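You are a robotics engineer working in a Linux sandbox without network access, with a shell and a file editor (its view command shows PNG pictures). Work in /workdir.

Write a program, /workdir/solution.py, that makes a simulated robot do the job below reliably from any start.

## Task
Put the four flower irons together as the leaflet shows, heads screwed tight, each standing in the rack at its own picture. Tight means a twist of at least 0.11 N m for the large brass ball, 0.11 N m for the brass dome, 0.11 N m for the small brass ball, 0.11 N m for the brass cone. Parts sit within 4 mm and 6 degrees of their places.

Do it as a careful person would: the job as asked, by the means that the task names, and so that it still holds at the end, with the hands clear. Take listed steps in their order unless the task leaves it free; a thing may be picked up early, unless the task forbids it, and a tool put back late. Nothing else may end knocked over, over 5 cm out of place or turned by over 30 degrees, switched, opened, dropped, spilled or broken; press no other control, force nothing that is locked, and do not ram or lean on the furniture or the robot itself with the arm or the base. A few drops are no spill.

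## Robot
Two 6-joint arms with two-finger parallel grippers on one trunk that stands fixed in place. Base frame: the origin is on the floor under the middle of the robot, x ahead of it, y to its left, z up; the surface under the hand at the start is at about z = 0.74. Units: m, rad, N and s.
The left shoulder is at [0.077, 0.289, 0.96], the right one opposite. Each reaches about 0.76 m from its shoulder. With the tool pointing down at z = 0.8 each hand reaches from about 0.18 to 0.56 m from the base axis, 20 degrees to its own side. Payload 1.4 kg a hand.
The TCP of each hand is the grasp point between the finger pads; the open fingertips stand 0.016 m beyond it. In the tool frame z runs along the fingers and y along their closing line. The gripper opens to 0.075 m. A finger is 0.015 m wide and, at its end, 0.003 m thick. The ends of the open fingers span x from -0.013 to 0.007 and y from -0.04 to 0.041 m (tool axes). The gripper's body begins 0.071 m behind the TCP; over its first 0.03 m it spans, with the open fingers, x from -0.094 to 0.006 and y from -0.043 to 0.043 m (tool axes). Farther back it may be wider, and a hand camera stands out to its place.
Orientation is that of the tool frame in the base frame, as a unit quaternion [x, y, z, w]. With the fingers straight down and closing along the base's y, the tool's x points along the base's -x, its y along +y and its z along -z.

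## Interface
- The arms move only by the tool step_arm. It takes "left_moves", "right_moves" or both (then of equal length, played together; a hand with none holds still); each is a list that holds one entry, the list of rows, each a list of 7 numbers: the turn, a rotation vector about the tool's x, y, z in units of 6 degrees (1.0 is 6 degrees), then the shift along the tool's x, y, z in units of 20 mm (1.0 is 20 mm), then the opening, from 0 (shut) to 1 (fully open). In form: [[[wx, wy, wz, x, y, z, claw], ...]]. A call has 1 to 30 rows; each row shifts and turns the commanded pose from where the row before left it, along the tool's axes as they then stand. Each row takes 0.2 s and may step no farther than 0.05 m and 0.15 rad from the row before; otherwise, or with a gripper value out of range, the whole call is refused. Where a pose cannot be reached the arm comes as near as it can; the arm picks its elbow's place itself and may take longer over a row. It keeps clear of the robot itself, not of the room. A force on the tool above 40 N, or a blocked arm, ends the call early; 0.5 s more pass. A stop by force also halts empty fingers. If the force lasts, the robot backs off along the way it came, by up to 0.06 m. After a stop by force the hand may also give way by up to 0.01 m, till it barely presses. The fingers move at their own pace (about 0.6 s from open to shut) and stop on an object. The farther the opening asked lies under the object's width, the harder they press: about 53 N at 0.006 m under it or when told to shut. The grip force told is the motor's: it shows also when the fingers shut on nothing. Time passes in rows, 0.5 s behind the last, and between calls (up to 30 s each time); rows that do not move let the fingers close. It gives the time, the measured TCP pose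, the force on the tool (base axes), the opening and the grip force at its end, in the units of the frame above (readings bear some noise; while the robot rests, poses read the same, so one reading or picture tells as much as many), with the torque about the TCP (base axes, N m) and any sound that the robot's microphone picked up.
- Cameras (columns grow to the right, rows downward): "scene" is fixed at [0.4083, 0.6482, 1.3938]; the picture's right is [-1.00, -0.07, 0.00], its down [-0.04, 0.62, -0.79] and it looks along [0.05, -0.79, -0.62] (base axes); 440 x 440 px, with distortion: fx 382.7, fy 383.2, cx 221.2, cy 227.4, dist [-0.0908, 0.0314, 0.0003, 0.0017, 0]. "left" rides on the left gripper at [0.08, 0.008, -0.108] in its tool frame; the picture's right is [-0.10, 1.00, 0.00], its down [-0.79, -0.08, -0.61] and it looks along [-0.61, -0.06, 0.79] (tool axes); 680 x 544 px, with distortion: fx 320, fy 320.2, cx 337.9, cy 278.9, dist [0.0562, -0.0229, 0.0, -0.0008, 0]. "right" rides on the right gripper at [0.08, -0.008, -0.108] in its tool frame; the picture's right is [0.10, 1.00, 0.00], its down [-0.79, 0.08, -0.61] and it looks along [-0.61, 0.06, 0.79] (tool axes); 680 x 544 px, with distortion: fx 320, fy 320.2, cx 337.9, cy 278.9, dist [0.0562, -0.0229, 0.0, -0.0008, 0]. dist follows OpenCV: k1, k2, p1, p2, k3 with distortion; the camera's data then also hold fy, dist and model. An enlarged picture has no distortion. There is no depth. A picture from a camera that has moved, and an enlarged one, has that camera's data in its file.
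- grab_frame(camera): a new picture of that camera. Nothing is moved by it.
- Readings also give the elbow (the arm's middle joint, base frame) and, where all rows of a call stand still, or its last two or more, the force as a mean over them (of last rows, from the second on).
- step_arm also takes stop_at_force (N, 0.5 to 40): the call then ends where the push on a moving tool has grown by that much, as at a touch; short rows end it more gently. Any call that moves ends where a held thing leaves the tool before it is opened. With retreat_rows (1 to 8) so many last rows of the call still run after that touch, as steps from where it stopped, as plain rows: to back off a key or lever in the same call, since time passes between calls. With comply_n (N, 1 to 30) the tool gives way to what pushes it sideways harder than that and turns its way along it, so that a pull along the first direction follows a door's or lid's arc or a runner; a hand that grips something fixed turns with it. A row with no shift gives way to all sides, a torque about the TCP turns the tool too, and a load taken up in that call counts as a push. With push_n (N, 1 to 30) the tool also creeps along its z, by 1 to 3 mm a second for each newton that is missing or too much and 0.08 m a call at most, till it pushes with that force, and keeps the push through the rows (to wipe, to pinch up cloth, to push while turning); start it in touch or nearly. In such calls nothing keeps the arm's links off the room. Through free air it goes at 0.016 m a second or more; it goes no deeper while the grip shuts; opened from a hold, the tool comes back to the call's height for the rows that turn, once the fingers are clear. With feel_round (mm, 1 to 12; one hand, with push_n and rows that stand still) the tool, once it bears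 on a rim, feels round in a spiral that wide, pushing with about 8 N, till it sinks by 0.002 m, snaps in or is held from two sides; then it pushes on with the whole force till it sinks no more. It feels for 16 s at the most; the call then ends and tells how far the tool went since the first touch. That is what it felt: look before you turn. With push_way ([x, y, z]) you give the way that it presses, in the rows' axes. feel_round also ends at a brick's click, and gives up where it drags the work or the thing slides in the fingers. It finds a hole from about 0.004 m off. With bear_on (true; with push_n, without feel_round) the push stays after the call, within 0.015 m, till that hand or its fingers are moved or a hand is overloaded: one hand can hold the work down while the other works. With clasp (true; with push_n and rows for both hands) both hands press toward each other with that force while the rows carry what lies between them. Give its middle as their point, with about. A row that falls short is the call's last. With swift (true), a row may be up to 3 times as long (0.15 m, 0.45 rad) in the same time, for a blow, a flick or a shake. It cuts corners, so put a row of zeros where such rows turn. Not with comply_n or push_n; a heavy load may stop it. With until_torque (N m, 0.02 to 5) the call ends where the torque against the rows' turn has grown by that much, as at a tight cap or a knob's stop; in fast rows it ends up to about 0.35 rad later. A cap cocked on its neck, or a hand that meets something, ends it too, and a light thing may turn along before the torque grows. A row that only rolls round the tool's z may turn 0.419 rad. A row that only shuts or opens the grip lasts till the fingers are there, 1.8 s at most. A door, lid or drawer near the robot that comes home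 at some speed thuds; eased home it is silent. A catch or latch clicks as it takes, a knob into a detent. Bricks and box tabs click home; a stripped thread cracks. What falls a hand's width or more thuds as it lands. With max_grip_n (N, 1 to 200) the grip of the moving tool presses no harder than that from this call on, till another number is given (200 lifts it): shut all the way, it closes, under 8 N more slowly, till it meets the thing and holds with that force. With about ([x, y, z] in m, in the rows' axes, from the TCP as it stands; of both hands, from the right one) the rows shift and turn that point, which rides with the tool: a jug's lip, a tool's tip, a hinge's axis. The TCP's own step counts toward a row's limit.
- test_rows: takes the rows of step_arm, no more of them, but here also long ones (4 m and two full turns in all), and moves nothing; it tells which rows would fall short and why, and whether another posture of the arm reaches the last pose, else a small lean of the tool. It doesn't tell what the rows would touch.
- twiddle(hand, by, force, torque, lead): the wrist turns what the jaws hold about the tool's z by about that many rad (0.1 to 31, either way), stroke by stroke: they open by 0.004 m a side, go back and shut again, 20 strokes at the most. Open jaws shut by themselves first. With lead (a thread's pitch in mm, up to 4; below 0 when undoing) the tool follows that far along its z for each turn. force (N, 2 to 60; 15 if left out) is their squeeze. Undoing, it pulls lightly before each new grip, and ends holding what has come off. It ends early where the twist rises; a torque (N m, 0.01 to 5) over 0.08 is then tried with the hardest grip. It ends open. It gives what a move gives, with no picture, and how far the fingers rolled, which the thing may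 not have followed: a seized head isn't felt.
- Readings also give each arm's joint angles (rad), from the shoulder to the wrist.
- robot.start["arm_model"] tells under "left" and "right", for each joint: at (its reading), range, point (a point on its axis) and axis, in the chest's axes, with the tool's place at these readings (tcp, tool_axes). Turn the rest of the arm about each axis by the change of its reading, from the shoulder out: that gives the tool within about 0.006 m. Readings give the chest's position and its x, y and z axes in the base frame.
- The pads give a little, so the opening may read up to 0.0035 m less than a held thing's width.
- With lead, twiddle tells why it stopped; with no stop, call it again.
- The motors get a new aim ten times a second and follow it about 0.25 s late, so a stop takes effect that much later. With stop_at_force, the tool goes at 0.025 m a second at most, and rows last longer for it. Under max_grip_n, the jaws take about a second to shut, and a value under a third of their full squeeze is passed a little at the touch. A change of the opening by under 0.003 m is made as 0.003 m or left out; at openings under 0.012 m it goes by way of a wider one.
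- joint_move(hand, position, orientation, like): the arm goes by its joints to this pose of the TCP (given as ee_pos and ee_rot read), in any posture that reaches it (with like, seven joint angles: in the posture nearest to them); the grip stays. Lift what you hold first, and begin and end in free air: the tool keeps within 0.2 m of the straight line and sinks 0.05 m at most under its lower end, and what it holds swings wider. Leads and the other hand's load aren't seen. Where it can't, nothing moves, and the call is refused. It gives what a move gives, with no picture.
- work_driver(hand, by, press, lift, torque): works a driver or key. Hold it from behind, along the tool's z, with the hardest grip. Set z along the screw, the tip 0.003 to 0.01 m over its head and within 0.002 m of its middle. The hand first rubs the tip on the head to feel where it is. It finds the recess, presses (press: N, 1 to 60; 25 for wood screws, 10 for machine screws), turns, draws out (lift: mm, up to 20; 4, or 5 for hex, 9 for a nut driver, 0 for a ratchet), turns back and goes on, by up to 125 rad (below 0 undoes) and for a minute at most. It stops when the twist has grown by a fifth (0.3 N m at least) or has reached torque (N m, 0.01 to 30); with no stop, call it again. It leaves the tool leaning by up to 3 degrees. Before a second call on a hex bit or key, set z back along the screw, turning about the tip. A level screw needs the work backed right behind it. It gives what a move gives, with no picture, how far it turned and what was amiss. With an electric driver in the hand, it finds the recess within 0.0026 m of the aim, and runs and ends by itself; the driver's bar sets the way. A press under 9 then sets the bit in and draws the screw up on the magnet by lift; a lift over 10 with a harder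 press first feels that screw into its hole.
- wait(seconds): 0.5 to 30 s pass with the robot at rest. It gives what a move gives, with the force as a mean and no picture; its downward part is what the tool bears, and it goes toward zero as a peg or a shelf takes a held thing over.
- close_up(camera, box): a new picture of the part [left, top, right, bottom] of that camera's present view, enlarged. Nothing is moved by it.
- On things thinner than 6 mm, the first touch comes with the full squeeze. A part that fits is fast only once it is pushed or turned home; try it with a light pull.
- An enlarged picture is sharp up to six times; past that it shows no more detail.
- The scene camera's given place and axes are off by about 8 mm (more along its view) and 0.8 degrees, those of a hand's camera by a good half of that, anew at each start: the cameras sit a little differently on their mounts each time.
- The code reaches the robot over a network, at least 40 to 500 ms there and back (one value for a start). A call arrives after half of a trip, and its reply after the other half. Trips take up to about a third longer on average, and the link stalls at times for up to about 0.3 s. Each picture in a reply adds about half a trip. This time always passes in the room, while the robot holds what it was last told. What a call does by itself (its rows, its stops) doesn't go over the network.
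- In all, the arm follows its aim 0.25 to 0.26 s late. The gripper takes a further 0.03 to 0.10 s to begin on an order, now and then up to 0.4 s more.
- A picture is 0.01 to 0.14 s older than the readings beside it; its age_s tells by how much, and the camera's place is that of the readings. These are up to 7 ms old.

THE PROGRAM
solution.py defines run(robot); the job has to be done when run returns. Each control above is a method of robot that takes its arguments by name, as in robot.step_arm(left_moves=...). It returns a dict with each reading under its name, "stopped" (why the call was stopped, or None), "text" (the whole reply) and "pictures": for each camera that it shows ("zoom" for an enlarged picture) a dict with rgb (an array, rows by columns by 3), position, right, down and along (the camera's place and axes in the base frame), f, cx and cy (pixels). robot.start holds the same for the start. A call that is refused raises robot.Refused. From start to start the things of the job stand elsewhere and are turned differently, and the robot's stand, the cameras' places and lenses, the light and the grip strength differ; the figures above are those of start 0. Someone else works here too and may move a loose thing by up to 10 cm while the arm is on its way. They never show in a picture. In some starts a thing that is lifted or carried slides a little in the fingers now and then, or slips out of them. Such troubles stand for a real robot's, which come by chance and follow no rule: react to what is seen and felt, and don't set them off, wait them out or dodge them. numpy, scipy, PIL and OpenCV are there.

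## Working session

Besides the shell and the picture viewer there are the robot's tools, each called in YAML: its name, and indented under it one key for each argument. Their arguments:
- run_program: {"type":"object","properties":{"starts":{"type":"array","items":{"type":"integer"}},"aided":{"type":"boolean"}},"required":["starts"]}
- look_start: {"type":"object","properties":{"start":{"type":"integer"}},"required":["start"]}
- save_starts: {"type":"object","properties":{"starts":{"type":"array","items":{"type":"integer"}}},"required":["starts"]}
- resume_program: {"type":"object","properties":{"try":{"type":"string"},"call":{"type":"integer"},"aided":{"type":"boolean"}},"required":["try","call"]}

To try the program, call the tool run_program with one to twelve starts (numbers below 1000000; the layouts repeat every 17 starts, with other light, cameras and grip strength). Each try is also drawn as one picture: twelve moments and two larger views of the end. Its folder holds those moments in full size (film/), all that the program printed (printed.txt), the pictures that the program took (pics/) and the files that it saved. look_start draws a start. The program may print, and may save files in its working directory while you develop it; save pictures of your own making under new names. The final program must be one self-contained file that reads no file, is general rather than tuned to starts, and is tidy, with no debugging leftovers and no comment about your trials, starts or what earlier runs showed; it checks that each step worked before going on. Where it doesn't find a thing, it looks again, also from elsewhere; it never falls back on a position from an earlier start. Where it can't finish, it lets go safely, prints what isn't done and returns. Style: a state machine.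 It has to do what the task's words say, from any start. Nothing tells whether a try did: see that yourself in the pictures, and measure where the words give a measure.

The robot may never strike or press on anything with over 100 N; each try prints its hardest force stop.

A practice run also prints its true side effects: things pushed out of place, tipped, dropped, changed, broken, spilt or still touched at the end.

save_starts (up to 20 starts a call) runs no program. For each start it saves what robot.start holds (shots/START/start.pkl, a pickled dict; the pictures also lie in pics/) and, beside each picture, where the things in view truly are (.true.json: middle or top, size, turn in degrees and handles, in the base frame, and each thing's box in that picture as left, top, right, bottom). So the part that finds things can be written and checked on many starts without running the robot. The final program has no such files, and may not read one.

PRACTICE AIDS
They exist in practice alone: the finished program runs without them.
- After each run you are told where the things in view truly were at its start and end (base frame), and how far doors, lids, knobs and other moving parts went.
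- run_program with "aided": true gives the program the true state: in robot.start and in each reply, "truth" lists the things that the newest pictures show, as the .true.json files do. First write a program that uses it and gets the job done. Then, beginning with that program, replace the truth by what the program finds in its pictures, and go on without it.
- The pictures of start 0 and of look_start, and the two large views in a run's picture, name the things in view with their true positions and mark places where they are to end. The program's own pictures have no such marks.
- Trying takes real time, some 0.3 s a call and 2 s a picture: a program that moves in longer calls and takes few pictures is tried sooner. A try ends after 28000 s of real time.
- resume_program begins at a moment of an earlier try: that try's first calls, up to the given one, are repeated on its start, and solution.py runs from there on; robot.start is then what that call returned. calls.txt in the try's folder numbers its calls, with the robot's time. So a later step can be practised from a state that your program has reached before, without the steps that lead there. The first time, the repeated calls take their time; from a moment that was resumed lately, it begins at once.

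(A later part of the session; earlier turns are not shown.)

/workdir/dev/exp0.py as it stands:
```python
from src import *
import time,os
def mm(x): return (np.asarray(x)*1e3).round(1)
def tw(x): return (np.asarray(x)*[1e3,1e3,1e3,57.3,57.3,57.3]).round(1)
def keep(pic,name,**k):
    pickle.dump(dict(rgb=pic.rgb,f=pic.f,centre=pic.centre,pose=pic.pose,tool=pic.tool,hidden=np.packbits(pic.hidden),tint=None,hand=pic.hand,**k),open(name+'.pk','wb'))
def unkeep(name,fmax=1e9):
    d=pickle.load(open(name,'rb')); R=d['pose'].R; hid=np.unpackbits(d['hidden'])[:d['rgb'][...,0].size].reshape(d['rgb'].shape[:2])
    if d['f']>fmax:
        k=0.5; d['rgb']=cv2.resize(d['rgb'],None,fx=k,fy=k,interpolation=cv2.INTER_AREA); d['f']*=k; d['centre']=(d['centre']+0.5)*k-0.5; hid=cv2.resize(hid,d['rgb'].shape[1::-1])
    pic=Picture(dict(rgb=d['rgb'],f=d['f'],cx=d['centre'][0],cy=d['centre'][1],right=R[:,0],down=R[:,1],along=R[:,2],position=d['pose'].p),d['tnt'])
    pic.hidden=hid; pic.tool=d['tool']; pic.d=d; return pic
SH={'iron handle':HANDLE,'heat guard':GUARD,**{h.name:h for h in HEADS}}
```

```bash
cd /workdir && ls && wc -l src/*.py && cat solution.py && cat dev/harness.py
```

```text
dev
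m1.png
m2.png
pics
runs
shots
show_truth.py
solution.py
src
start0
   235 src/a_geometry.py
   532 src/b_vision.py
    67 src/c_parts.py
   121 src/d_calibration.py
   217 src/e_arm.py
   281 src/f_space.py
   333 src/g_finding.py
   126 src/h_planning.py
   243 src/i_handling.py
   192 src/j_job.py
  2347 total
import sys; sys.path.insert(0,'/workdir/dev')
from harness import *
def run(robot):
    N=[0]
    def stop(s,n):
        N[0]+=n=='recover'
        return N[0]>=3
    main(robot,stop=stop)
"""dev harness: runs the src program with logging patched in"""
import sys; sys.path.insert(0,'/workdir/dev')
import src
from exp0 import *
import traceback
LOG=[None]; T0=time.time(); ST={'n':0,'truth':None,'t':0,'pic':0,'job':None,'ov':0}
def say(*a):
    if LOG[0] is None: LOG[0]=open('log.txt','w')
    print('%4d %6.1f'%(ST['n'],ST['t']),*a,file=LOG[0],flush=True)
def wrap_method(cls,name):
    def deco(f):
        old=getattr(cls,name)
        def new(self,*a,**k): return f(old,self,*a,**k)
        setattr(cls,name,new); return f
    return deco
@wrap_method(Link,'call')
def _(old,s,name,**k):
    r=old(s,name,**k); ST['n']+=1; ST['t']=r.get('time_s',ST['t'])
    if r.get('truth'):
        ST['truth']=r['truth']
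    if name not in('grab_frame','close_up'):
        extra=[l for l in r['text'].split('\n') if not l.startswith(('left_','right_','chest','time_s','left joints','right joints','truth'))]
        if extra: say('  #',name,[x[:200] for x in extra])
    return r
def small(im,w=340): return cv2.resize(im,(w,int(w*im.shape[0]/im.shape[1])),interpolation=cv2.INTER_AREA)
@wrap_method(Arm,'develop')
def _(old,s,data):
    P=s.pose; p=old(s,data); p.n=ST['n']; p.tnt=s.tint; p.wid=s.width
    if norm(P.p-s.pose.p)>0.0007: say('     crept',s.name[0],tw(s.pose.minus(P)))
    if ST.get('keep'): pickle.dump(dict(jpg=cv2.imencode('.png',p.rgb)[1],f=p.f,centre=p.centre,pose=p.pose,tool=p.tool,hidden=np.packbits(p.hidden),hand=p.hand,tnt=s.tint,joints=p.joints,swing=p.swing,truth=ST['truth']),open('p%04d.pk'%p.n,'wb'))
    return p
@wrap_method(Finder,'sight')
def _(old,s,arm,picture,shape,guess,doubt,thing=None,tries=1500):
    F=old(s,arm,picture,shape,guess,doubt,thing,tries); ST['ov']+=1
    mid=lambda P:P@Pose(p=shape.middle)
    d=mid(F.pose).minus(mid(guess)); d[3:]=rotvec(turning(guess.axis,F.pose.axis)) if shape is not RACK else d[3:]
    say('    fit#%d %s %s sup %.2f seen %.2f'%(ST['ov'],arm.name[0],shape.name,F.support,F.seen),tw(d))
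    if ST.get('overlays',True):
        im=overlay(picture,[(shape,F.pose)],in_front=s.bench.screens(arm,picture.pose.p,guess.at(shape.middle),[thing]))
        cv2.putText(im,'%d %s %.2f'%(ST['ov'],shape.name,F.support),(5,530),0,0.8,(0,255,255),2)
        cv2.imwrite('f%04d.jpg'%ST['ov'],im,[cv2.IMWRITE_JPEG_QUALITY,85])
    return F
def describe(t):
    P=t.pose; return '%s mid %s tilt %.0f head %.0f'%(t.shape.name,mm(t.middle),angle_between(P.axis,UP)/DEG,heading(P.axis)/DEG)
CONST={**{('s',x.name):x for x in [RACK,HANDLE,GUARD,*HEADS]},**{('g',x.name):x.grips for x in [HANDLE,GUARD,*HEADS]},('g','iron'):IRON_GRIPS}
class Pk(pickle.Pickler):
    def persistent_id(s,o):
        for k,v in CONST.items():
            if o is v: return k
class Unpk(pickle.Unpickler):
    def persistent_load(s,k): return CONST[tuple(k)]
def save_state(job,name,**extra):
    link=job.bench.arms[0].link; r=link.robot; link.robot=None; link.readings.pop('pictures',None); P=job.pictures; job.pictures=None
    with open(name,'wb') as f: Pk(f).dump((job,dict(n=ST['n'],ov=ST['ov'],ALL=dict(ALL),**extra)))
    link.robot=r; job.pictures=P
def load_state(name,robot=None):
    job,d=Unpk(open(name,'rb')).load(); ST['n']=d['n']; ST['ov']=d['ov']; ALL.update(d['ALL'])
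    for a in job.bench.arms:
        if not hasattr(a,'told_lens'): a.told_lens=a.mount.inv()@a.lens
    if job.planner and not hasattr(job.planner.seat,'catch'): job.planner.seat.catch=0.003
    if robot:
        link=job.bench.arms[0].link; link.robot=robot; link.readings.update({k:v for k,v in robot.start.items() if k!='pictures'})
    return job,d

ALL={}
_old_call=Link.call
def _call(s,name,**k):
    r=_old_call(s,name,**k); note_truth(r.get('truth')); return r
Link.call=_call
def note_truth(T):
    for t in T or []:
        if t['name'] in SH or t['name']=='iron rack': ALL[(t['name'],round(t['centre'][0],2),round(t['centre'][1],2))]=t
def gauge(b):
    t=[t for t in ALL.values() if t['name']=='iron rack'][0]; P=b.rack.pose
    return P@Pose(spin(2,t['yaw']*DEG),t['centre'][:2]+[0.74]).inv()
def check_things(b):
    G=gauge(b); say('gauge',tw(G.minus(Pose())))
    for x in b.things[1:]:
        c=[t for t in ALL.values() if SH.get(t['name']) is x.shape]
        t=min(c,key=lambda t:norm(G.at(t['centre'])-x.middle))
        say('CHECK',describe(x),'err',mm(x.middle-G.at(t['centre'])),'true tilt',t['tilt'],'yaw',t['yaw'])


class Stop(Exception): pass
def frc(a): return 'F',np.round(a.reading('force'),1),'T',np.round(a.reading('torque'),2),'w %.1f'%(a.width*1e3)
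def state_wrapper(name):
    @wrap_method(Job,name)
    def _(old,s):
        ST['job']=s
        if name in('choose','screw','place','recover') and s.calibrated: save_state(s,'s%04d_%s.pkl'%(ST['n'],name),state=name.upper())
        say('STATE',name,'|',s.step,'| real %.0f'%(time.time()-T0))
        if ST.get('stop') and ST['stop'](s,name): raise Stop()
        try: r=old(s)
        except Trouble as e:
            say('TROUBLE',e,[(f.name,f.lineno) for f in traceback.extract_tb(e.__traceback__) if '/src/' in f.filename]); raise
        if name=='survey' and ALL:
            try: check_things(s.bench)
            except Exception as e: say('check failed',e)
        if name=='choose' and r is State.PICK: say('  plan',s.step,show_move(s.move))
        return r
for _n in State.__members__:
    if _n!='DONE': state_wrapper(_n.lower())
def show_move(m):
    h=m.thing.pose.inv()@m.tool
    return '%s cost %.1f %s tool %s tilt %.0f az %.0f place %s'%(m.arm.name,m.cost,describe(m.thing),mm(m.tool.p),angle_between(m.tool.axis,-UP)/DEG,heading(m.tool.axis)/DEG,m.place and mm(m.place.p))
def held(t): return 'foot %s slant %.1f side %.1f'%(mm(t.offset.p),angle_between(t.offset.axis,-UP)/DEG,np.arcsin(t.offset.axis[1])/DEG)
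@wrap_method(Planner,'leaving')
def _(old,s,*a):
    m=old(s,*a); say('  leaving',show_move(m)); return m
@wrap_method(Arm,'settle')
def _(old,s,goal,*a,**k):
    b=goal.minus(s.pose); r=old(s,goal,*a,**k); say('   settle',s.name[0],tw(b),'->',tw(goal.minus(s.pose)),*frc(s)); return r
@wrap_method(Arm,'nudge')
def _(old,s,goal,*a,**k):
    P=s.pose; r=old(s,goal,*a,**k); say('    nudge',s.name[0],'want',tw(goal.minus(P)),'got',tw(s.pose.minus(P)),*frc(s)[:2]); return r
@wrap_method(Arm,'glide')
def _(old,s,goal,*a,**k):
    P=s.pose; r=old(s,goal,*a,**k); say('    glide',s.name[0],'want',tw(goal.minus(P)),'miss',tw(goal.minus(s.pose)),*frc(s)[:2]); return r
@wrap_method(Arm,'shut')
def _(old,s,f):
    r=old(s,f); say('   shut',s.name[0],'%.0f'%f,'got',s.reading('gripper_force'),*frc(s)); return r
@wrap_method(Arm,'sweep')
def _(old,s,c):
    r=old(s,c); say('   sweep',s.name[0],len(c),'to',mm(s.pose.p),'miss',tw(s.errors.pose(c[-1]).minus(s.pose))); return r
@wrap_method(Finder,'in_hand')
def _(old,s,arm,*a):
    r=old(s,arm,*a); say('   in hand',held(arm.load)); return r
def true_of(shape,near):
    c=[t for t in ST['truth'] or [] if SH.get(t['name']) is shape or (shape is RACK and t['name']=='iron rack')]
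    return min(c,key=lambda t:norm(t['centre']-near),default=None)
@wrap_method(Finder,'measure')
def _(old,s,thing,seat):
    o,C,t=old(s,thing,seat); a,b=true_of(thing.shape,thing.middle),true_of(seat.bearer.shape,seat.bearer.middle); x=''
    if a and b:
        ref=np.array(b['centre'])+(spin(2,b['yaw']*DEG)@seat.point*[1,1,0] if seat.bearer.shape is RACK else 0)
        x='true mid-axis %s z %.1f tilt %s base tilt %s'%(mm(a['centre']-ref)[:2],a['centre'][2]*1e3,a['tilt'],b['tilt'])
    say('  MEASURE',mm(o),'sd',mm(np.sqrt(np.diag(C))),'tilt',(t/DEG).round(1)[:2],x); return o,C,t
for _c,_ns in((Handling,'approach grasp lift release set_down watch lead_in mount withdraw'),(Screwing,'hold_up lean turn_tight'),(Finder,'check_rack check_seat find_again')):
    for _n in _ns.split():
        def _mk(n):
            @wrap_method(_c,n)
            def _(old,s,*a,**k):
                say(' >',n); return old(s,*a,**k)
        _mk(_n)
@wrap_method(Screwing,'look')
def _(old,s,doubt):
    P=s.spot; got=[]; z=s.screwer.zoom
    s.screwer.zoom=lambda *a:(got.append(z(*a)),got[-1])[1]
    try: old(s,doubt)
    finally:
        del s.screwer.zoom; ST['ov']+=1
        if got and ST.get('overlays',True): cv2.imwrite('f%04d.jpg'%ST['ov'],overlay(got[0],[(s.head.shape,s.spot)]))
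    a,b=true_of(s.head.shape,s.spot.p),true_of(HANDLE,s.iron.middle)
    say('   look#%d'%ST['ov'],'moved',mm(P.local(s.spot.p)),'true',a and (a['centre'],a['tilt'],a['yaw']),b and (b['centre'],b['tilt'],b['yaw']),a and b and 'dist %.1f'%(1e3*norm(np.array(a['centre'])-b['centre'])))
@wrap_method(Screwing,'twist')
def _(old,s):
    r=old(s); say('  TWIST %.3f'%r,'screwer',*frc(s.screwer),'holder',*frc(s.holder)); return r
def main(robot,resume=None,**flags):
    ST.update(flags,record=True)
    try:
        if robot.start['time_s']>1: resume=find_pickle(robot)
        if resume:
            job,d=load_state(resume,robot); job.run(State[d['state']])
        else: Job(robot).run()
    except Stop: say('stopped')
    except Exception: say(traceback.format_exc()); print(traceback.format_exc())
    say('END real %.0f'%(time.time()-T0))
def find_pickle(robot):
    t=robot.start['time_s']
    for lg in sorted(glob.glob('/workdir/runs/*/log.txt'),reverse=True):
        for l in open(lg):
            w=l.split()
            if len(w)>3 and w[2]=='STATE' and abs(float(w[1])-t)<0.3:
                f=os.path.dirname(lg)+'/s%04d_%s.pkl'%(int(w[0]),w[3])
                if os.path.exists(f):
                    r=Unpk(open(f,'rb')).load()[0].bench.arms[0].link.readings
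                    if all(norm(np.array(r[k])-robot.start[k])<0.002 for k in('left_ee_pos','right_ee_pos')): print('resumed',f); return f
    raise Exception('no pickle at %s'%t)
_fit=src.fit
def _rec(shape,guess,cov,pictures,in_front=(),tries=1500):
    F=_fit(shape,guess,cov,pictures,in_front,tries); p=pictures[0]
    if ST.get('record') and hasattr(p,'tnt') and not isinstance(shape,Fingers):
        with open('fits.pkl','ab') as f: Pk(f).dump(dict(shape=shape,guess=guess,cov=cov,front=in_front,tries=tries,n=p.n,ov=ST['ov']+1,told=p.told,f=p.f,centre=p.centre,pose=p.pose,tool=p.tool,tint=p.tnt,width=p.wid,hand=p.hand,out=F.pose,support=F.support,step=ST['job'].step))
    return F
src.fit=_rec
def load_fits(run):
    out=[]
    with open('/workdir/runs/%s/fits.pkl'%run,'rb') as f:
        while True:
            try: out.append(Unpk(f).load())
            except EOFError: break
    idx={}
    for j in glob.glob('/workdir/runs/%s/pics/*.json'%run):
        d=json.load(open(j)); idx[(*d['position'],d['f'],d['cx'])]=j[:-4]+'png'
    for d in out: d['file']=idx.get((*d['told'].p,d['f'],d['centre'][0])); d['run']=run
    return out
def fit_picture(d):
    p=loadpic(d['file'],d['tint']); p.pose,p.tool=d['pose'],d['tool']; p.hidden|=Fingers(d['width']).shadow(p,p.tool); return p
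```

```bash
cd /workdir && cat src/i*.py
```

```text
# ---------------------------------------------------------------- handling parts

class Handling:
    """Takes parts, puts them down and leads them into their seats."""

    def __init__(self, finder):
        self.finder, self.bench = finder, finder.bench

    def approach(self, move, grips):
        self.bench.park(self.bench.other(move.arm))
        move.arm.open(grips.opening)
        self.bench.travel(move.arm, backed(move.tool))

    def grasp(self, arm, thing, pose, tool, grips):
        """Shut the fingers on a thing that was seen at this pose."""
        arm.glide(tool)
        if arm.settle(tool) > 4 * MM:
            raise Trouble(f"the fingers do not get round the {thing.shape.name}")
        held = arm.pose.inv() @ pose
        arm.shut(grips.force)
        if not arm.holds(grips.width):
            raise Trouble(f"the fingers missed the {thing.shape.name}")
        thing.put(arm, arm.pose @ along(held.p * [1, 0, 1], held.axis * [1, 0, 1]))
        arm.weight = sum(part.shape.weight for part in thing.family())

    def lift(self, arm, height):
        goal = arm.pose.shifted(UP * height)
        arm.glide(goal, 0.004)
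        if arm.settle(goal, 5 * MM) > 8 * MM:
            raise Trouble(f"the {arm.load.shape.name} does not come free")
        self.finder.in_hand(arm)

    def release(self, arm, bearer, pose):
        """Let what bears the load take its weight, open the fingers and draw them back."""
        thing = arm.load
        arm.bear(0)
        arm.open(thing.shape.grips.opening)
        thing.put(bearer, pose)
        arm.glide(backed(arm.pose))

    def set_down(self, move):
        arm, thing = move.arm, move.thing
        self.bench.park(self.bench.other(arm))
        self.bench.travel(arm, move.tool.shifted(UP * Planner.HOVER))
        self.finder.in_hand(arm)
        pose = move.tool @ thing.offset
        goal = move.tool.shifted(UP * (TABLE_Z - pose.p[2] - thing.shape.lowest(angle_between(pose.axis, UP))))
        arm.glide(goal, 0.004)
        arm.settle(goal, 2 * MM, 2)
        self.release(arm, None, thing.pose)

    def watch(self, arm, thing, seat):
        """Bring the free hand's camera to where it sees the seat's mouth across the carrying hand's view."""
        mouth, carrier = seat.bearer.pose.at(seat.mouth), thing.bearer
        own = unit(flat(mouth - (carrier.pose @ carrier.lens).p))
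        slope = 0.65 if seat.bearer is self.bench.rack else 0.3

        def worth(cameras):
            way = mouth - cameras.p
            across = np.abs(unit(way * [1, 1, 0]) @ np.cross(UP, own))
            return (3 * across - 6 * np.maximum(np.linalg.norm(way, axis=1), 0.22) - 2 * np.abs(unit(way)[:, 2] + slope)
                    + 0.4 * arm.sees(cameras, thing.ends)[:, 1])

        in_rack = seat.bearer is self.bench.rack
        self.bench.go_look(arm, worth, np.array([thing.pose.p, mouth, mouth + UP * (0.05 if in_rack else -0.06)]),
                           thing.family() + ([seat.bearer] if in_rack else seat.bearer.family()))

    def lead_in(self, arm, seat):
        """Bring the carried part's foot down into the mouth in measured steps; gives its height there."""
        thing, pushes = arm.load, 0
        for _ in range(16):
            offset, _, tilt = self.finder.measure(thing, seat)
            aside, height = norm(offset[:2]), offset[2]
            if height < -5.5 * MM and aside < 4 * MM or pushes and height < 2 * MM - seat.depth and aside < 1.6 * MM:
                return height
            if height > 11 * MM:
                step = max(height - 11 * MM, 6 * MM)
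            elif aside < (0.9 if pushes else 0.6) * seat.catch and pushes < 4:
                step = -min(seat.depth + 2 * MM, 10 * MM)
            else:
                step = max(height - 2 * MM, 3.5 * MM) if height > 0.8 * MM and not pushes else 12 * MM
            pushes = pushes + 1 if step < 0 else 0
            if step > max(height, 8 * MM):
                arm.glide(arm.pose.shifted(UP * (step - height)), 0.004)
            else:
                tilt = tilt * (norm(tilt) > (1.5 if height > 11 * MM else 4) * DEG)
                arm.nudge(arm.pose.turned(rot(tilt), thing.pose.p).shifted(UP * step - offset))
        raise Trouble(f"the {thing.shape.name} does not find its seat")

    def mount(self, move, seat):
        arm, thing, other = move.arm, move.thing, self.bench.other(move.arm)
        self.bench.park(other)
        self.bench.travel(arm, move.tool.shifted(UP * (seat.depth + Planner.HOVER)))
        self.finder.in_hand(arm)
        self.watch(other, thing, seat)
        left = self.lead_in(arm, seat) + seat.depth
        if left > 3 * MM:
            goal = arm.pose.shifted(-UP * left)
            arm.nudge(goal)
            if arm.pose.p[2] - goal.p[2] > 3 * MM:
                arm.nudge(arm.pose.shifted(UP * (goal.p[2] - arm.pose.p[2])))
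        self.release(arm, seat.bearer, seat.pose)
        offset, doubt, _ = self.finder.measure(thing, seat)
        miss = offset + UP * seat.depth
        if miss @ np.linalg.solve(doubt + np.eye(3) * MM ** 2, miss) > 12:
            raise Trouble(f"the {thing.shape.name} is not in its seat")

    def withdraw(self, arm):
        """After trouble: let go of all but a load, and get the hand into free air."""
        if not arm.load:
            arm.weight = 0.0
            arm.open(max(arm.claw * Arm.OPEN, arm.width + 0.014 * (arm.claw == 0)))
        for _ in range(4):
            if Space(self.bench, arm).clearance(arm.q[None], arm.width, loaded=True)[0] > 0.01:
                return
            arm.glide(arm.pose.shifted(UP * 0.02) if arm.load else backed(arm.pose, 0.025), 0.005)


class Screwing:
    """One hand holds an iron up over the table while the other turns its head tight.

    A twisted handle swings square to the fingers that pinch it, so it is leant that way first, and back after.
    """

    SQUARE, SWING = 91 * DEG, np.array([35, -115]) * DEG
    LIGHT, TIGHT = 15, 0.17

    def __init__(self, finder, holder):
        self.finder, self.bench, self.holder, self.iron = finder, finder.bench, holder, holder.load
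        self.screwer, self.head = self.bench.other(holder), holder.load.head
        self.width = self.head.shape.grips.width
        self.firm = 0.66 / self.width
        self.spot = None

    def hold_up(self):
        side = self.screwer.side
        foot = np.array([0.36, 0.06 * side, 0.79])
        lean = rot(11 * DEG * np.cross(UP, unit(flat(self.screwer.chain.base - foot))))
        tool = Pose(lean @ spin(2, 42 * DEG * side), foot) @ IRON_GRIPS.tools[1, 0]
        tools = stack([tool.shifted(UP * rise) for rise in (0, 0.008, 0.016, 0.024)])
        self.bench.park(self.screwer)
        gaps = Space(self.bench, self.holder).clearance(self.holder.errors.solve(tools)[0], self.holder.width, True)
        self.bench.travel(self.holder, tools[np.minimum(gaps, 0.018).argmax()])
        self.holder.shut(200)

    def slant(self):
        return angle_between(self.holder.pose.axis, -self.iron.pose.axis)

    def expect(self, place=None):
        """Take the head's axes from the holding hand: x away from that hand, z along the iron."""
        self.finder.in_hand(self.holder)
        axis = self.iron.pose.axis
        ahead = unit(np.cross(self.holder.pose.R[:, 1], axis))
        self.spot = Pose(np.c_[ahead, np.cross(axis, ahead), axis], self.head.pose.p if place is None else place)

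    def look(self, doubt):
        """Find the head as the screwing hand's camera has it."""
        shape = self.head.shape
        picture = self.screwer.zoom(self.spot.at([shape.middle]), 0.035 + 2 * doubt)
        for slack in (doubt, 2.5 * doubt):
            found = fit(shape, self.spot, spread(slack, 0.5 * DEG), [picture], tries=3000)
            if found.seen > 0.4:
                self.spot = self.spot.shifted(found.pose.at(shape.middle) - self.spot.at(shape.middle))
                return
        raise Trouble(f"the {shape.name} is not seen on its iron")

    def crank(self, spot, turn, rise=0.0):
        return spot @ Pose(hand_axes(turn * self.screwer.side, 0), UP * (self.head.shape.band - 7 * MM + rise))

    def swing(self, end, turns, rises=(0, 0), pace=0.13):
        """Carry the screwing hand from one turn and rise to another, as the head goes from its spot to an end."""
        self.screwer.follow([self.crank(self.spot.towards(end, share), np.interp(share, (0, 1), turns),
                                        np.interp(share, (0, 1), rises)) for share in np.linspace(0, 1, 30)], 0.01, pace)

    def pinch(self, turn, force):
        self.look(2.5 * MM)
        self.screwer.settle(self.crank(self.spot, turn), 1.2 * MM, 2)
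        self.screwer.shut(force)
        if not self.screwer.holds(self.width):
            raise Trouble(f"the fingers missed the {self.head.shape.name}")

    def lean(self, slant, force):
        """Swing the iron in the holding hand's loosened fingers to this slant, by its head."""
        pivot = self.spot.at(self.head.pose.local(self.holder.pose.at([0, 0, 0.012])) * UP)
        end = self.spot.turned(rot(self.spot.R[:, 1] * (slant - self.slant())), pivot)
        self.pinch(0, force)
        self.holder.shut(12)
        self.swing(end.shifted(-end.axis * MM), (0, 0), pace=0.05)
        self.screwer.settle(self.crank(end, 0), 1.5 * MM, 3)
        self.holder.shut(200)
        self.iron.put(self.holder, self.iron.pose.turned(end.R @ self.spot.R.T, self.holder.pose.at([0, 0, 0.012])))
        self.screwer.open(self.width + 0.02)
        self.spot = end

    def twist(self):
        """The torque between the two hands about the iron's axis, with the joints' friction in it."""
        return (np.array(self.screwer.reading("torque")) - self.holder.reading("torque")) @ self.spot.axis / 2

    def turn_tight(self):
        first, last = self.SWING[::self.screwer.side]
        self.look(2.5 * MM)
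        line = self.spot
        self.swing(line, (0, first))
        self.swing(line, (first, last))
        idle, force, tight = self.twist(), self.LIGHT, 0
        for stroke in range(24):
            self.swing(self.spot, (last, first))
            self.pinch(first, force)
            if norm(line.local(self.spot.p)[:2]) > 9 * MM:
                raise Trouble("the iron has slid in the fingers")
            self.swing(line.shifted(line.axis * line.local(self.spot.p)[2]), (first, last))
            twist = self.twist() - idle
            self.screwer.open(self.width + 0.02)
            tight = tight + 1 if twist > self.TIGHT and force >= self.firm else 0
            if tight == 2:
                return self.swing(self.spot, (last, 0))
            if stroke >= 7 or twist > 0.07:
                force = max(self.firm, force * (1.2 if 0.08 < twist < self.TIGHT else 1))
        raise Trouble(f"the {self.head.shape.name} does not come tight")

    def run(self):
        self.hold_up()
        self.expect()
        self.screwer.open(self.width + 0.02)
        self.bench.travel(self.screwer, self.crank(self.spot, -70 * DEG, 0.045))
        self.look(5 * MM)
        self.swing(self.spot, (-70 * DEG, 0), (0.045, 0.025))
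        self.look(3 * MM)
        self.swing(self.spot, (0, 0), (0.025, 0))
        if not self.head.tight:
            if abs(self.slant() - self.SQUARE) > 6 * DEG:
                self.lean(self.SQUARE, self.LIGHT)
                self.expect(self.spot.p)
            self.turn_tight()
            self.head.tight = True
            self.expect(self.spot.p)
        self.lean(67 * DEG, self.firm)
        self.swing(self.spot, (0, 0), (0, 0.045))
        self.head.offset = Pose(p=UP * Handle.THREAD_END)
        self.holder.shut(HANDLE.grips.force)
        self.finder.in_hand(self.holder)
```

```bash
cd /workdir && cat src/c*.py src/e*.py src/j*.py
```

```text
# ---------------------------------------------------------------- the parts

class Grips:
    """Ways to hold a round part: height on its axis and depth in the fingers (mm), slant (degrees), cost."""

    TURNS = np.arange(0, 360, 10) * DEG

    def __init__(self, force, width, ways):
        height, depth, slant, self.cost = np.array(ways, float).T
        axes = hand_axes(self.TURNS, slant[:, None] * DEG)
        self.force, self.width, self.opening = force, width * MM, (width + 14) * MM
        self.tools = Pose(axes, MM * (UP * height[:, None, None] - axes[..., 2] * depth[:, None, None]))


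class Part(Turned):
    """A kind of part: its shape, its weight (N), the tilts at which it rests (degrees) and its grips."""

    def __init__(self, name, profile, rims, material, bore, weight, rests, grips):
        super().__init__(name, profile, rims, material, bore)
        self.weight, self.rests, self.grips = weight, np.array(rests) * DEG, grips

    @cached_property
    def silhouettes(self):
        return Silhouettes(self)


class Handle(Part):
    """A wooden handle with its steel shaft, and the heights on it at which guard and head sit."""

    SHOULDER, THREAD_START, THREAD_END = 0.0993, 0.1375, 0.1335

    def material_at(self, s):
        return np.select([s < 0.072, s < self.SHOULDER + 0.1 * MM], ["wood", "any"], "grey")


class Head(Part):
    """A brass head, which is held by its widest band."""

    def __init__(self, name, top, rims, band, weight, rests):
        ways = [(band, depth, slant, cost + (slant < 0) + abs(abs(slant) - 50) / 100)
                for depth, cost in ((3, 0), (6, 0.3), (9, 0.9), (11, 2)) for slant in range(-160, 161, 10)]
        super().__init__(name, [(0, 0), (7.74, 0), (7.74, 11)] + top, [(7.74, 0), (7.74, 11), *rims], "brass",
                         (3.28, 0), weight, rests, Grips(30, 2 * max(top)[0], ways))
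        self.band = band * MM


RACK = Rack()
HANDLE = Handle("handle",
                [(0, 0), (8.75, 0), (11.35, 3.1), (11.4, 49.7), (9.8, 66.2), (11.4, 82.6), (11.35, 93),
                 (10.2, 99.3), (2.95, 99.31), (2.95, 137.6), (1.9, 139), (0, 139.01)],
                [(8.75, 0), (10.2, 99.3), (1.9, 139)], "wood", None, 0.4, [90],
                Grips(40, 22.6, [(height, 10.5, side * slant, cost) for height, cost in ((60, 0), (91, 2))
                                 for side in (1, -1) for slant in range(54, 127, 4)]))
GUARD = Part("guard", [(0, 0), (14.1, 0), (14.1, 1.75), (6.05, 1.76), (6.05, 33.9), (0, 33.91)],
             [(14.1, 0), (14.1, 1.75), (6.05, 33.9)], "grey", (3.56, 33.9), 0.15, [0, 104],
             Grips(30, 12.1, [(25, depth, slant, cost + (slant < 0) + abs(abs(slant) - 45) / 100)
                              for depth, cost in ((4, 0), (10, 0.9)) for slant in range(-120, 121, 10)]))
HEADS = (Head("large brass ball", arc(26.57, 15.85, 15.85, 11, 180), [], 26.57, 1.55, [73, 0]),
         Head("brass dome", [(5.05, 11.01), (6.05, 16.5), (15.03, 18.25), (15.03, 20.4), (12.95, 24.55),
                             (9.1, 27.8), (0, 29.2)], [(15.03, 18.25)], 19.3, 0.72, [68, 0, 117, 161]),
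         Head("small brass ball", arc(19.87, 9.33, 9.33, 18.2, 180), [], 19.87, 0.46, [85, 0]),
         Head("brass cone", [(3.9, 11.01), (10.4, 15), (10.35, 19.1), (2.5, 40.9), (1.25, 42), (0, 42.4)],
              [(10.4, 15)], 17, 0.6, [110, 0, 85]))
IRON_GRIPS = Grips(25, 22.6, [(60, 12, 73, 0), (60, 12, 70, 0), (56, 12, 68, 0.3), (52, 12, 65, 0.8),
                              (50, 12, 62, 3)])


# ---------------------------------------------------------------- the arms

class Link:
    """The robot's calls, and its newest readings."""

    def __init__(self, robot):
        self.robot, self.readings = robot, dict(robot.start)

    def call(self, name, **arguments):
        try:
            reply = getattr(self.robot, name)(**arguments)
        except self.robot.Refused as refusal:
            raise Trouble(f"{name} was refused: {refusal}") from None
        self.readings.update(reply)
        return reply


class Arm:
    """One arm: moves its tool to true poses, works its fingers and takes its pictures."""

    OPEN, LINK_BALLS = 0.075, 8
    BAND = np.array([2.0, 5.5, 3.0, 3.0, 3.0, 3.5]) * 1e-3
    STIFFNESS = np.array([80, 80, 80, 10, 10, 10])
    FINGER = MM * np.array([(x, r, z, r) for z, r, xs in (
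        (14, 2, (5, 0, -4)), (8, 2.5, (5, -3, -11)), (0, 3, (4, -7, -18)), (-10, 4, (3, -12, -27)),
        (-22, 5.5, (2, -18, -38)), (-36, 8, (-1, -26, -52)), (-52, 12, (-5, -30, -55, -82))) for x in xs])
    BODY = MM * np.array([(x, y, -73.5, 14) for x in (-82, -57, -31, -6) for y in (-32, -11, 11, 32)]
                         + [(-44, 0, z, 31) for z in (-110, -135, -160, -185)]
                         + [(86, 0, -118, 20), (50, 0, -130, 12), (15, 0, -135, 12)])

    def __init__(self, link, name):
        self.link, self.name, self.side = link, name, 1 if name == "left" else -1
        self.chain = Chain(link.readings["arm_model"][name], np.array(link.readings["chest position"]))
        self.errors = Errors(self.chain)
        self.told_lens = self.lens = self.focal = self.centre = self.size = self.tint = None
        self.q, self.swing = self.chain.angles(self.reading("joint angles")), 0.0
        self.aim, self.slack, self.claw = self.q, np.zeros(6), 1.0
        self.riders, self.weight = [], 0.0
        self.update()

    def reading(self, what):
        return self.link.readings[f"{self.name}_{what}"]

    def update(self):
        q = self.chain.angles(self.reading("joint angles"))
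        told = self.chain.pose(q).p
        self.arrive(q + np.linalg.pinv(self.chain.twists(q, told)[:3]) @ (self.reading("ee_pos") - told))

    def arrive(self, q):
        self.swing = float(np.clip(self.swing + (q[0] - self.q[0]) / (0.1 * DEG), -1, 1))
        self.q = q

    @property
    def pose(self):
        return self.errors.pose(self.q, self.swing)

    @property
    def width(self):
        return self.reading("grip_width")

    @property
    def load(self):
        return self.riders[0] if self.riders else None

    def holds(self, width):
        return -4 * MM < self.width - width < 2.5 * MM

    def bulk(self, q, width):
        """Centres and radii of balls that fill the arm at these readings, those of the long links last."""
        finger = self.FINGER + [0, width / 2, 0, 0]
        hand = np.r_[finger, finger * [1, -1, 1, 1], self.BODY]
        _, points, axes = self.chain.frames(q)
        shoulder, elbow, wrist, centre = (points[..., k, :] for k in (1, 2, 3, 4))
        links = [centre - 0.062 * axes[..., 4, :], centre, wrist]
        links += [elbow + share * (wrist - elbow) for share in (0.8, 0.6, 0.4, 0.2, 0)]
        links += [elbow + share * (shoulder - elbow) for share in (0.25, 0.5)]
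        centres = np.concatenate([self.errors.pose(q).each(hand[:, :3]), np.stack(links, -2)], -2)
        return centres, np.r_[hand[:, 3], 0.033, 0.033, np.full(self.LINK_BALLS, 0.042)]

    def droop(self, q):
        """How far the load's weight pulls the soft joints from their command."""
        tool, points, axes = self.chain.frames(q)
        return self.weight * np.cross(axes, tool.p[..., None, :] - points)[..., 2] / self.STIFFNESS

    def play(self, path, **options):
        """Take the command along a path of joint readings."""
        path = np.r_[[self.aim], path]
        poses = self.chain.pose(path)
        steps = poses[:-1].inv() @ poses[1:]
        rows = np.c_[rotvec(steps.R) / (6 * DEG), steps.p / 0.02, np.full(len(path) - 1, self.claw)]
        for first in range(0, len(rows), 30):
            reply = self.link.call("step_arm", **{f"{self.name}_moves": [rows[first:first + 30].tolist()]}, **options)
            self.update()
            if reply["stopped"] or "out of reach" in reply["text"]:
                self.aim, self.slack = self.q, np.zeros(6)
                if not reply["stopped"]:
                    self.link.call("joint_move", hand=self.name, position=self.reading("ee_pos"),
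                                   orientation=self.reading("ee_rot"), like=self.reading("joint angles"))
                    self.update()
                raise Trouble(reply["stopped"] or f"the {self.name} hand fell short")
        for change in np.diff(path, axis=0):
            self.slack = np.clip(self.slack + change, -self.BAND, self.BAND)
        self.aim = path[-1]

    def paced(self, path, pace, turn):
        """A dense path thinned to rows of at most this shift and turn, eased at both ends."""
        poses = self.chain.pose(path)
        steps = poses[:-1].inv() @ poses[1:]
        cost = np.maximum(np.linalg.norm(steps.p, axis=1) / pace, np.linalg.norm(rotvec(steps.R), axis=1) / turn)
        run = np.r_[0, np.cumsum(np.maximum(cost, np.abs(np.diff(path, axis=0)).max(1) / 0.2) + 1e-9)]
        count = int(np.ceil(run[-1]))
        lengths = np.r_[0.3, 0.7, np.ones(count - 2), 0.7, 0.3] if count > 2 else np.ones(count)
        marks = np.cumsum(lengths) / lengths.sum() * run[-1]
        return np.array([np.interp(marks, run, column) for column in path.T]).T

    def sweep(self, corners):
        """Move the joints in straight lines through these readings; more gently with a load."""
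        corners = np.r_[[self.aim], corners + self.droop(corners)]
        pace, turn = (0.025, 0.10) if self.load else (0.04, 0.135)
        self.play(np.concatenate([self.paced(np.linspace(a, b, 40), pace, turn) for a, b in zip(corners, corners[1:])]))

    def readings_for(self, poses):
        path, room = self.errors.solve(stack(poses))
        if room[1:].min() < min(room[0], 0.005):
            raise Trouble(f"the {self.name} hand cannot reach there")
        return path

    def follow(self, poses, pace=0.02, turn=0.13):
        """Move the tool through true poses, the command leading by the joints' friction."""
        path, slack, commands = self.readings_for(poses), self.slack, [self.aim]
        for change, q in zip(np.diff(path, axis=0), path[1:]):
            slack = np.clip(slack + 2 * change, -self.BAND, self.BAND)
            commands.append(q + slack + self.droop(q))
        self.play(self.paced(np.array(commands), pace, turn))

    def glide(self, goal, pace=0.008):
        """Move the tool in a straight line to a true pose."""
        start = self.pose
        self.follow([start.towards(goal, share) for share in np.linspace(0, 1, 12)], pace, 0.08)

    def nudge(self, goal, pace=0.004):
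        """Move the command by as much as the tool is from a near goal, taking up the joints' slack."""
        start, shares = self.pose, np.linspace(0, 1, 8)
        path = self.readings_for([start.towards(goal, share) for share in shares])
        change = path[-1] - path[0]
        take_up = np.clip(np.abs(change) / 1.5e-3, 0, 1) ** 2 * (self.BAND * np.sign(change) - self.slack)
        path = path + self.droop(path)
        self.play(self.paced(self.aim + path - path[0] + 0.7 * np.outer(np.minimum(2 * shares, 1), take_up), pace, 0.04))

    def settle(self, goal, within=1.2 * MM, tries=4):
        """Correct the tool till it is read at the goal; tells how far off it still is."""
        for _ in range(tries):
            miss = goal.minus(self.pose)
            if norm(miss[:3]) < within and norm(miss[3:]) < 1.2 * DEG:
                break
            self.nudge(goal)
        return norm(goal.p - self.pose.p)

    def bear(self, weight):
        """Take up a weight from what it rests on, or hand it over."""
        before = self.droop(self.q)
        self.weight, slack = weight, self.slack
        self.play(self.paced(np.linspace(self.aim, self.aim + self.droop(self.q) - before, 4), 0.006, 0.04))
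        self.slack = slack

    def open(self, width):
        self.claw = float(np.clip(width / self.OPEN, 0, 1))
        self.play([self.aim])

    def shut(self, force):
        self.claw = 0.0
        self.play([self.aim], max_grip_n=force)

    def develop(self, data):
        """A picture, placed by the calibration; its camera's place also tells where the arm has crept to."""
        picture = Picture(data, self.tint)
        self.arrive(self.chain.solve(picture.told @ self.told_lens.inv())[0])
        picture.hand, picture.joints, picture.swing, picture.tool = self.name, self.q, self.swing, self.pose
        picture.pose = picture.tool @ self.lens
        picture.hidden |= Fingers(self.width).shadow(picture, picture.tool)
        return picture

    def look(self):
        return self.develop(self.link.call("grab_frame", camera=self.name)["pictures"][self.name])

    def zoom(self, points, margin):
        """An enlarged picture that holds these points with a margin (m) round them."""
        local = (self.pose @ self.lens).local(points)
        depth = np.maximum(local[:, 2:], 0.03)
        uv = np.clip(local[:, :2] / depth * self.focal + self.centre, 0, self.size)
        half = np.ptp(uv, axis=0) / 2 + margin * self.focal / depth.min()
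        least = max(1 / 6, 0.2 * MM * self.focal / depth.min())
        half = np.clip((half / self.centre).max(), least, 0.95) * self.size / 2
        middle = np.clip((uv.min(0) + uv.max(0)) / 2, half, self.size - half)
        box = np.rint(np.r_[middle - half, middle + half]).tolist()
        return self.develop(self.link.call("close_up", camera=self.name, box=box)["pictures"]["zoom"])

    def sees(self, cameras, points):
        """Which points each of these camera poses has in the part of its picture that is free of the fingers."""
        local = cameras.inv().each(points)
        uv = local[..., :2] / np.maximum(local[..., 2:], 1e-3) * self.focal + self.centre
        return np.all((uv > [0.08, 0.05] * self.size) & (uv < [0.92, 0.40] * self.size), -1)

    def find_fingers(self, data):
        """Learn the picture's tint, and where the camera sits, from the open fingers."""
        colours = log_colours(np.ascontiguousarray(data["rgb"]), 1)
        rows, cols = colours.shape[:2]
        body = colours[int(0.82 * rows):int(0.95 * rows), int(0.3 * cols):int(0.7 * cols), 1:]
        self.tint = np.median(body, (0, 1)) + [0.13, 0.035]
        picture = Picture(data, self.tint)
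        picture.pose = self.told_lens = self.chain.pose(self.q).inv() @ picture.told
        found = fit(Fingers(self.width), Pose(), spread(4 * MM, 0.4 * DEG), [picture], tries=3000)
        self.lens = found.pose.inv() @ self.told_lens
        self.focal, self.centre, self.size = picture.f, picture.centre, picture.size
        return found.support


# ---------------------------------------------------------------- the job

class State(Enum):
    CALIBRATE = auto()
    SURVEY = auto()
    CHOOSE = auto()
    PICK = auto()
    SCREW = auto()
    PLACE = auto()
    INSPECT = auto()
    RECOVER = auto()
    LET_GO = auto()
    DONE = auto()


class Job:
    """The state machine. Each state is a method that returns the next state; trouble leads to RECOVER."""

    ATTEMPTS = 8

    def __init__(self, robot):
        self.bench = Bench(robot)
        self.finder = Finder(self.bench)
        self.handling = Handling(self.finder)
        self.pictures = robot.start["pictures"]
        self.step, self.setbacks = "set up", Counter()
        self.planner = self.move = self.lost_at = None
        self.calibrated = self.inspected = False

    def run(self, state=State.CALIBRATE):
        while state is not State.DONE:
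            try:
                state = getattr(self, state.name.lower())()
            except Trouble as trouble:
                print(f"{self.step}: {trouble}")
                self.setbacks[self.step] += 1
                self.inspected = False
                if state is State.LET_GO:
                    break
                state = State.RECOVER if self.setbacks[self.step] < self.ATTEMPTS else State.LET_GO
        print("Not done: " + "; ".join(self.undone()) if self.undone() else "All four irons stand in the rack.")

    @property
    def carrier(self):
        return next((arm for arm in self.bench.arms if arm.load), None)

    def holes(self):
        return [Seat.in_rack(self.bench.rack, hole) for hole in range(len(HEADS))]

    def undone(self):
        if not self.calibrated:
            return ["everything"]
        faults = []
        for hole, shape in zip(self.holes(), HEADS):
            iron = hole.occupant
            if not iron:
                faults.append(f"no iron stands at the picture of the {shape.name}")
            elif not Seat.on_shaft(iron, GUARD).occupant:
                faults.append(f"the iron for the {shape.name} has no guard")
            elif not (iron.head and iron.head.tight):
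                faults.append(f"the {shape.name} is not screwed tight")
        return faults

    def next_step(self):
        """The leaflet's first open step: its name, the things that could serve, their grips and their seat."""
        holes = self.holes()
        for shape in (HANDLE, GUARD):
            seats = holes if shape is HANDLE else [Seat.on_shaft(hole.occupant, GUARD) for hole in holes]
            parts = [thing for thing in self.bench.all_of(shape) if not thing.bearer]
            empty = [seat for seat in seats if not seat.occupant]
            if empty:
                seat = max(empty, key=lambda one: sum(norm(one.pose.p - part.middle) for part in parts))
                return f"{shape.name} for the {HEADS[seats.index(seat)].name}", parts, shape.grips, seat
        for hole, shape in zip(holes, HEADS):
            iron = hole.occupant
            if not iron.head:
                return f"setting the {shape.name} on", self.bench.all_of(shape), shape.grips, Seat.on_shaft(iron, shape)
            if not iron.head.tight:
                return f"screwing the {shape.name} tight", [iron], IRON_GRIPS, hole
        return None

    def calibrate(self):
        bench = self.bench
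        for arm in bench.arms:
            arm.find_fingers(self.pictures[arm.name])
        self.finder.locate_rack()
        votes = 0
        for arm in bench.arms:
            bench.park(bench.other(arm))
            votes += self.finder.calibrate(arm)
        if votes < 0:
            bench.calibration.turn_rack()
            bench.rack.put(None, bench.calibration.rack())
        self.calibrated = True
        return State.SURVEY

    def survey(self):
        self.finder.survey(self.lost_at)
        return State.CHOOSE

    def choose(self):
        for arm in self.bench.arms:
            self.bench.park(arm)
        step = self.next_step()
        if not step:
            return State.DONE if self.inspected else State.INSPECT
        self.step, things, grips, seat = step
        if not things:
            raise Trouble("the part is not to be found")
        leeway = 2 * MM + min(self.setbacks[self.step], 3) * MM
        self.planner = Planner(self.bench, things[0].shape, grips, seat, leeway)
        self.move, self.inspected = self.planner.taking(things), False
        return State.PICK

    def pick(self):
        move, grips = self.move, self.planner.grips
        for _ in range(4):
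            arm, thing = move.arm, move.thing
            if np.isinf(move.cost):
                raise Trouble(f"no grip brings the {thing.shape.name} to its seat")
            self.handling.approach(move, grips)
            pose = self.finder.find_again(arm, thing)
            if not thing.bearer:
                if not pose:
                    self.lost_at = thing.middle
                    self.bench.forget(thing)
                    raise Trouble(f"the {thing.shape.name} is no longer where it lay")
                self.finder.note(thing, pose)
                move = self.planner.taking([thing], arm)
            elif not pose:
                raise Trouble("the iron is no longer where it stood")
            tool = move.tool.shifted(flat(pose.at(thing.shape.middle) - thing.middle))
            miss = backed(tool).minus(arm.pose)
            if move.arm is arm and np.isfinite(move.cost) and norm(miss[:3]) < 0.02 and norm(miss[3:]) < 16 * DEG:
                depth = self.planner.seat.depth if thing.bearer else 0
                self.handling.grasp(arm, thing, pose, tool, grips)
                self.handling.lift(arm, depth + Planner.HOVER)
                return State.SCREW if grips is IRON_GRIPS else State.PLACE
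        raise Trouble(f"the hand does not get at the {move.thing.shape.name}")

    def screw(self):
        Screwing(self.finder, self.carrier).run()
        return State.PLACE

    def place(self):
        move = self.planner.leaving(self.carrier, self.planner.seat.bearer in self.bench.things)
        if np.isinf(move.cost):
            raise Trouble(f"there is no place for the {move.thing.shape.name}")
        if move.place:
            self.handling.set_down(move)
            self.setbacks[self.step] += 1
        else:
            self.handling.mount(move, self.planner.seat)
        return State.CHOOSE if self.setbacks[self.step] < self.ATTEMPTS else State.LET_GO

    def inspect(self):
        """Check the rack and all that should be in it; search for what turns out to be missing."""
        self.finder.check_rack()
        for hole, shape in zip(self.holes(), HEADS):
            if self.finder.check_seat(hole, HANDLE):
                for part in (GUARD, shape):
                    self.finder.check_seat(Seat.on_shaft(hole.occupant, part), part)
        self.inspected = True
        if self.carrier:
            iron = self.carrier.load
            return State.SCREW if self.planner.grips is IRON_GRIPS and iron.head else State.PLACE
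        return State.SURVEY if self.finder.missing() else State.CHOOSE

    def recover(self):
        for arm in sorted(self.bench.arms, key=lambda one: bool(one.load)):
            if arm.load:
                arm.shut(arm.load.shape.grips.force)
                if not arm.holds(arm.load.shape.grips.width):
                    self.lost_at = arm.load.middle
                    self.bench.forget(arm.load)
            self.handling.withdraw(arm)
        return State.INSPECT if self.calibrated else State.CALIBRATE

    def let_go(self):
        """Give up: leave what is held on the table, and take the hands away."""
        self.recover()
        if self.carrier:
            self.handling.set_down(self.planner.leaving(self.carrier, False))
        for arm in self.bench.arms:
            self.bench.park(arm)
        return State.DONE


def run(robot):
    Job(robot).run()
```

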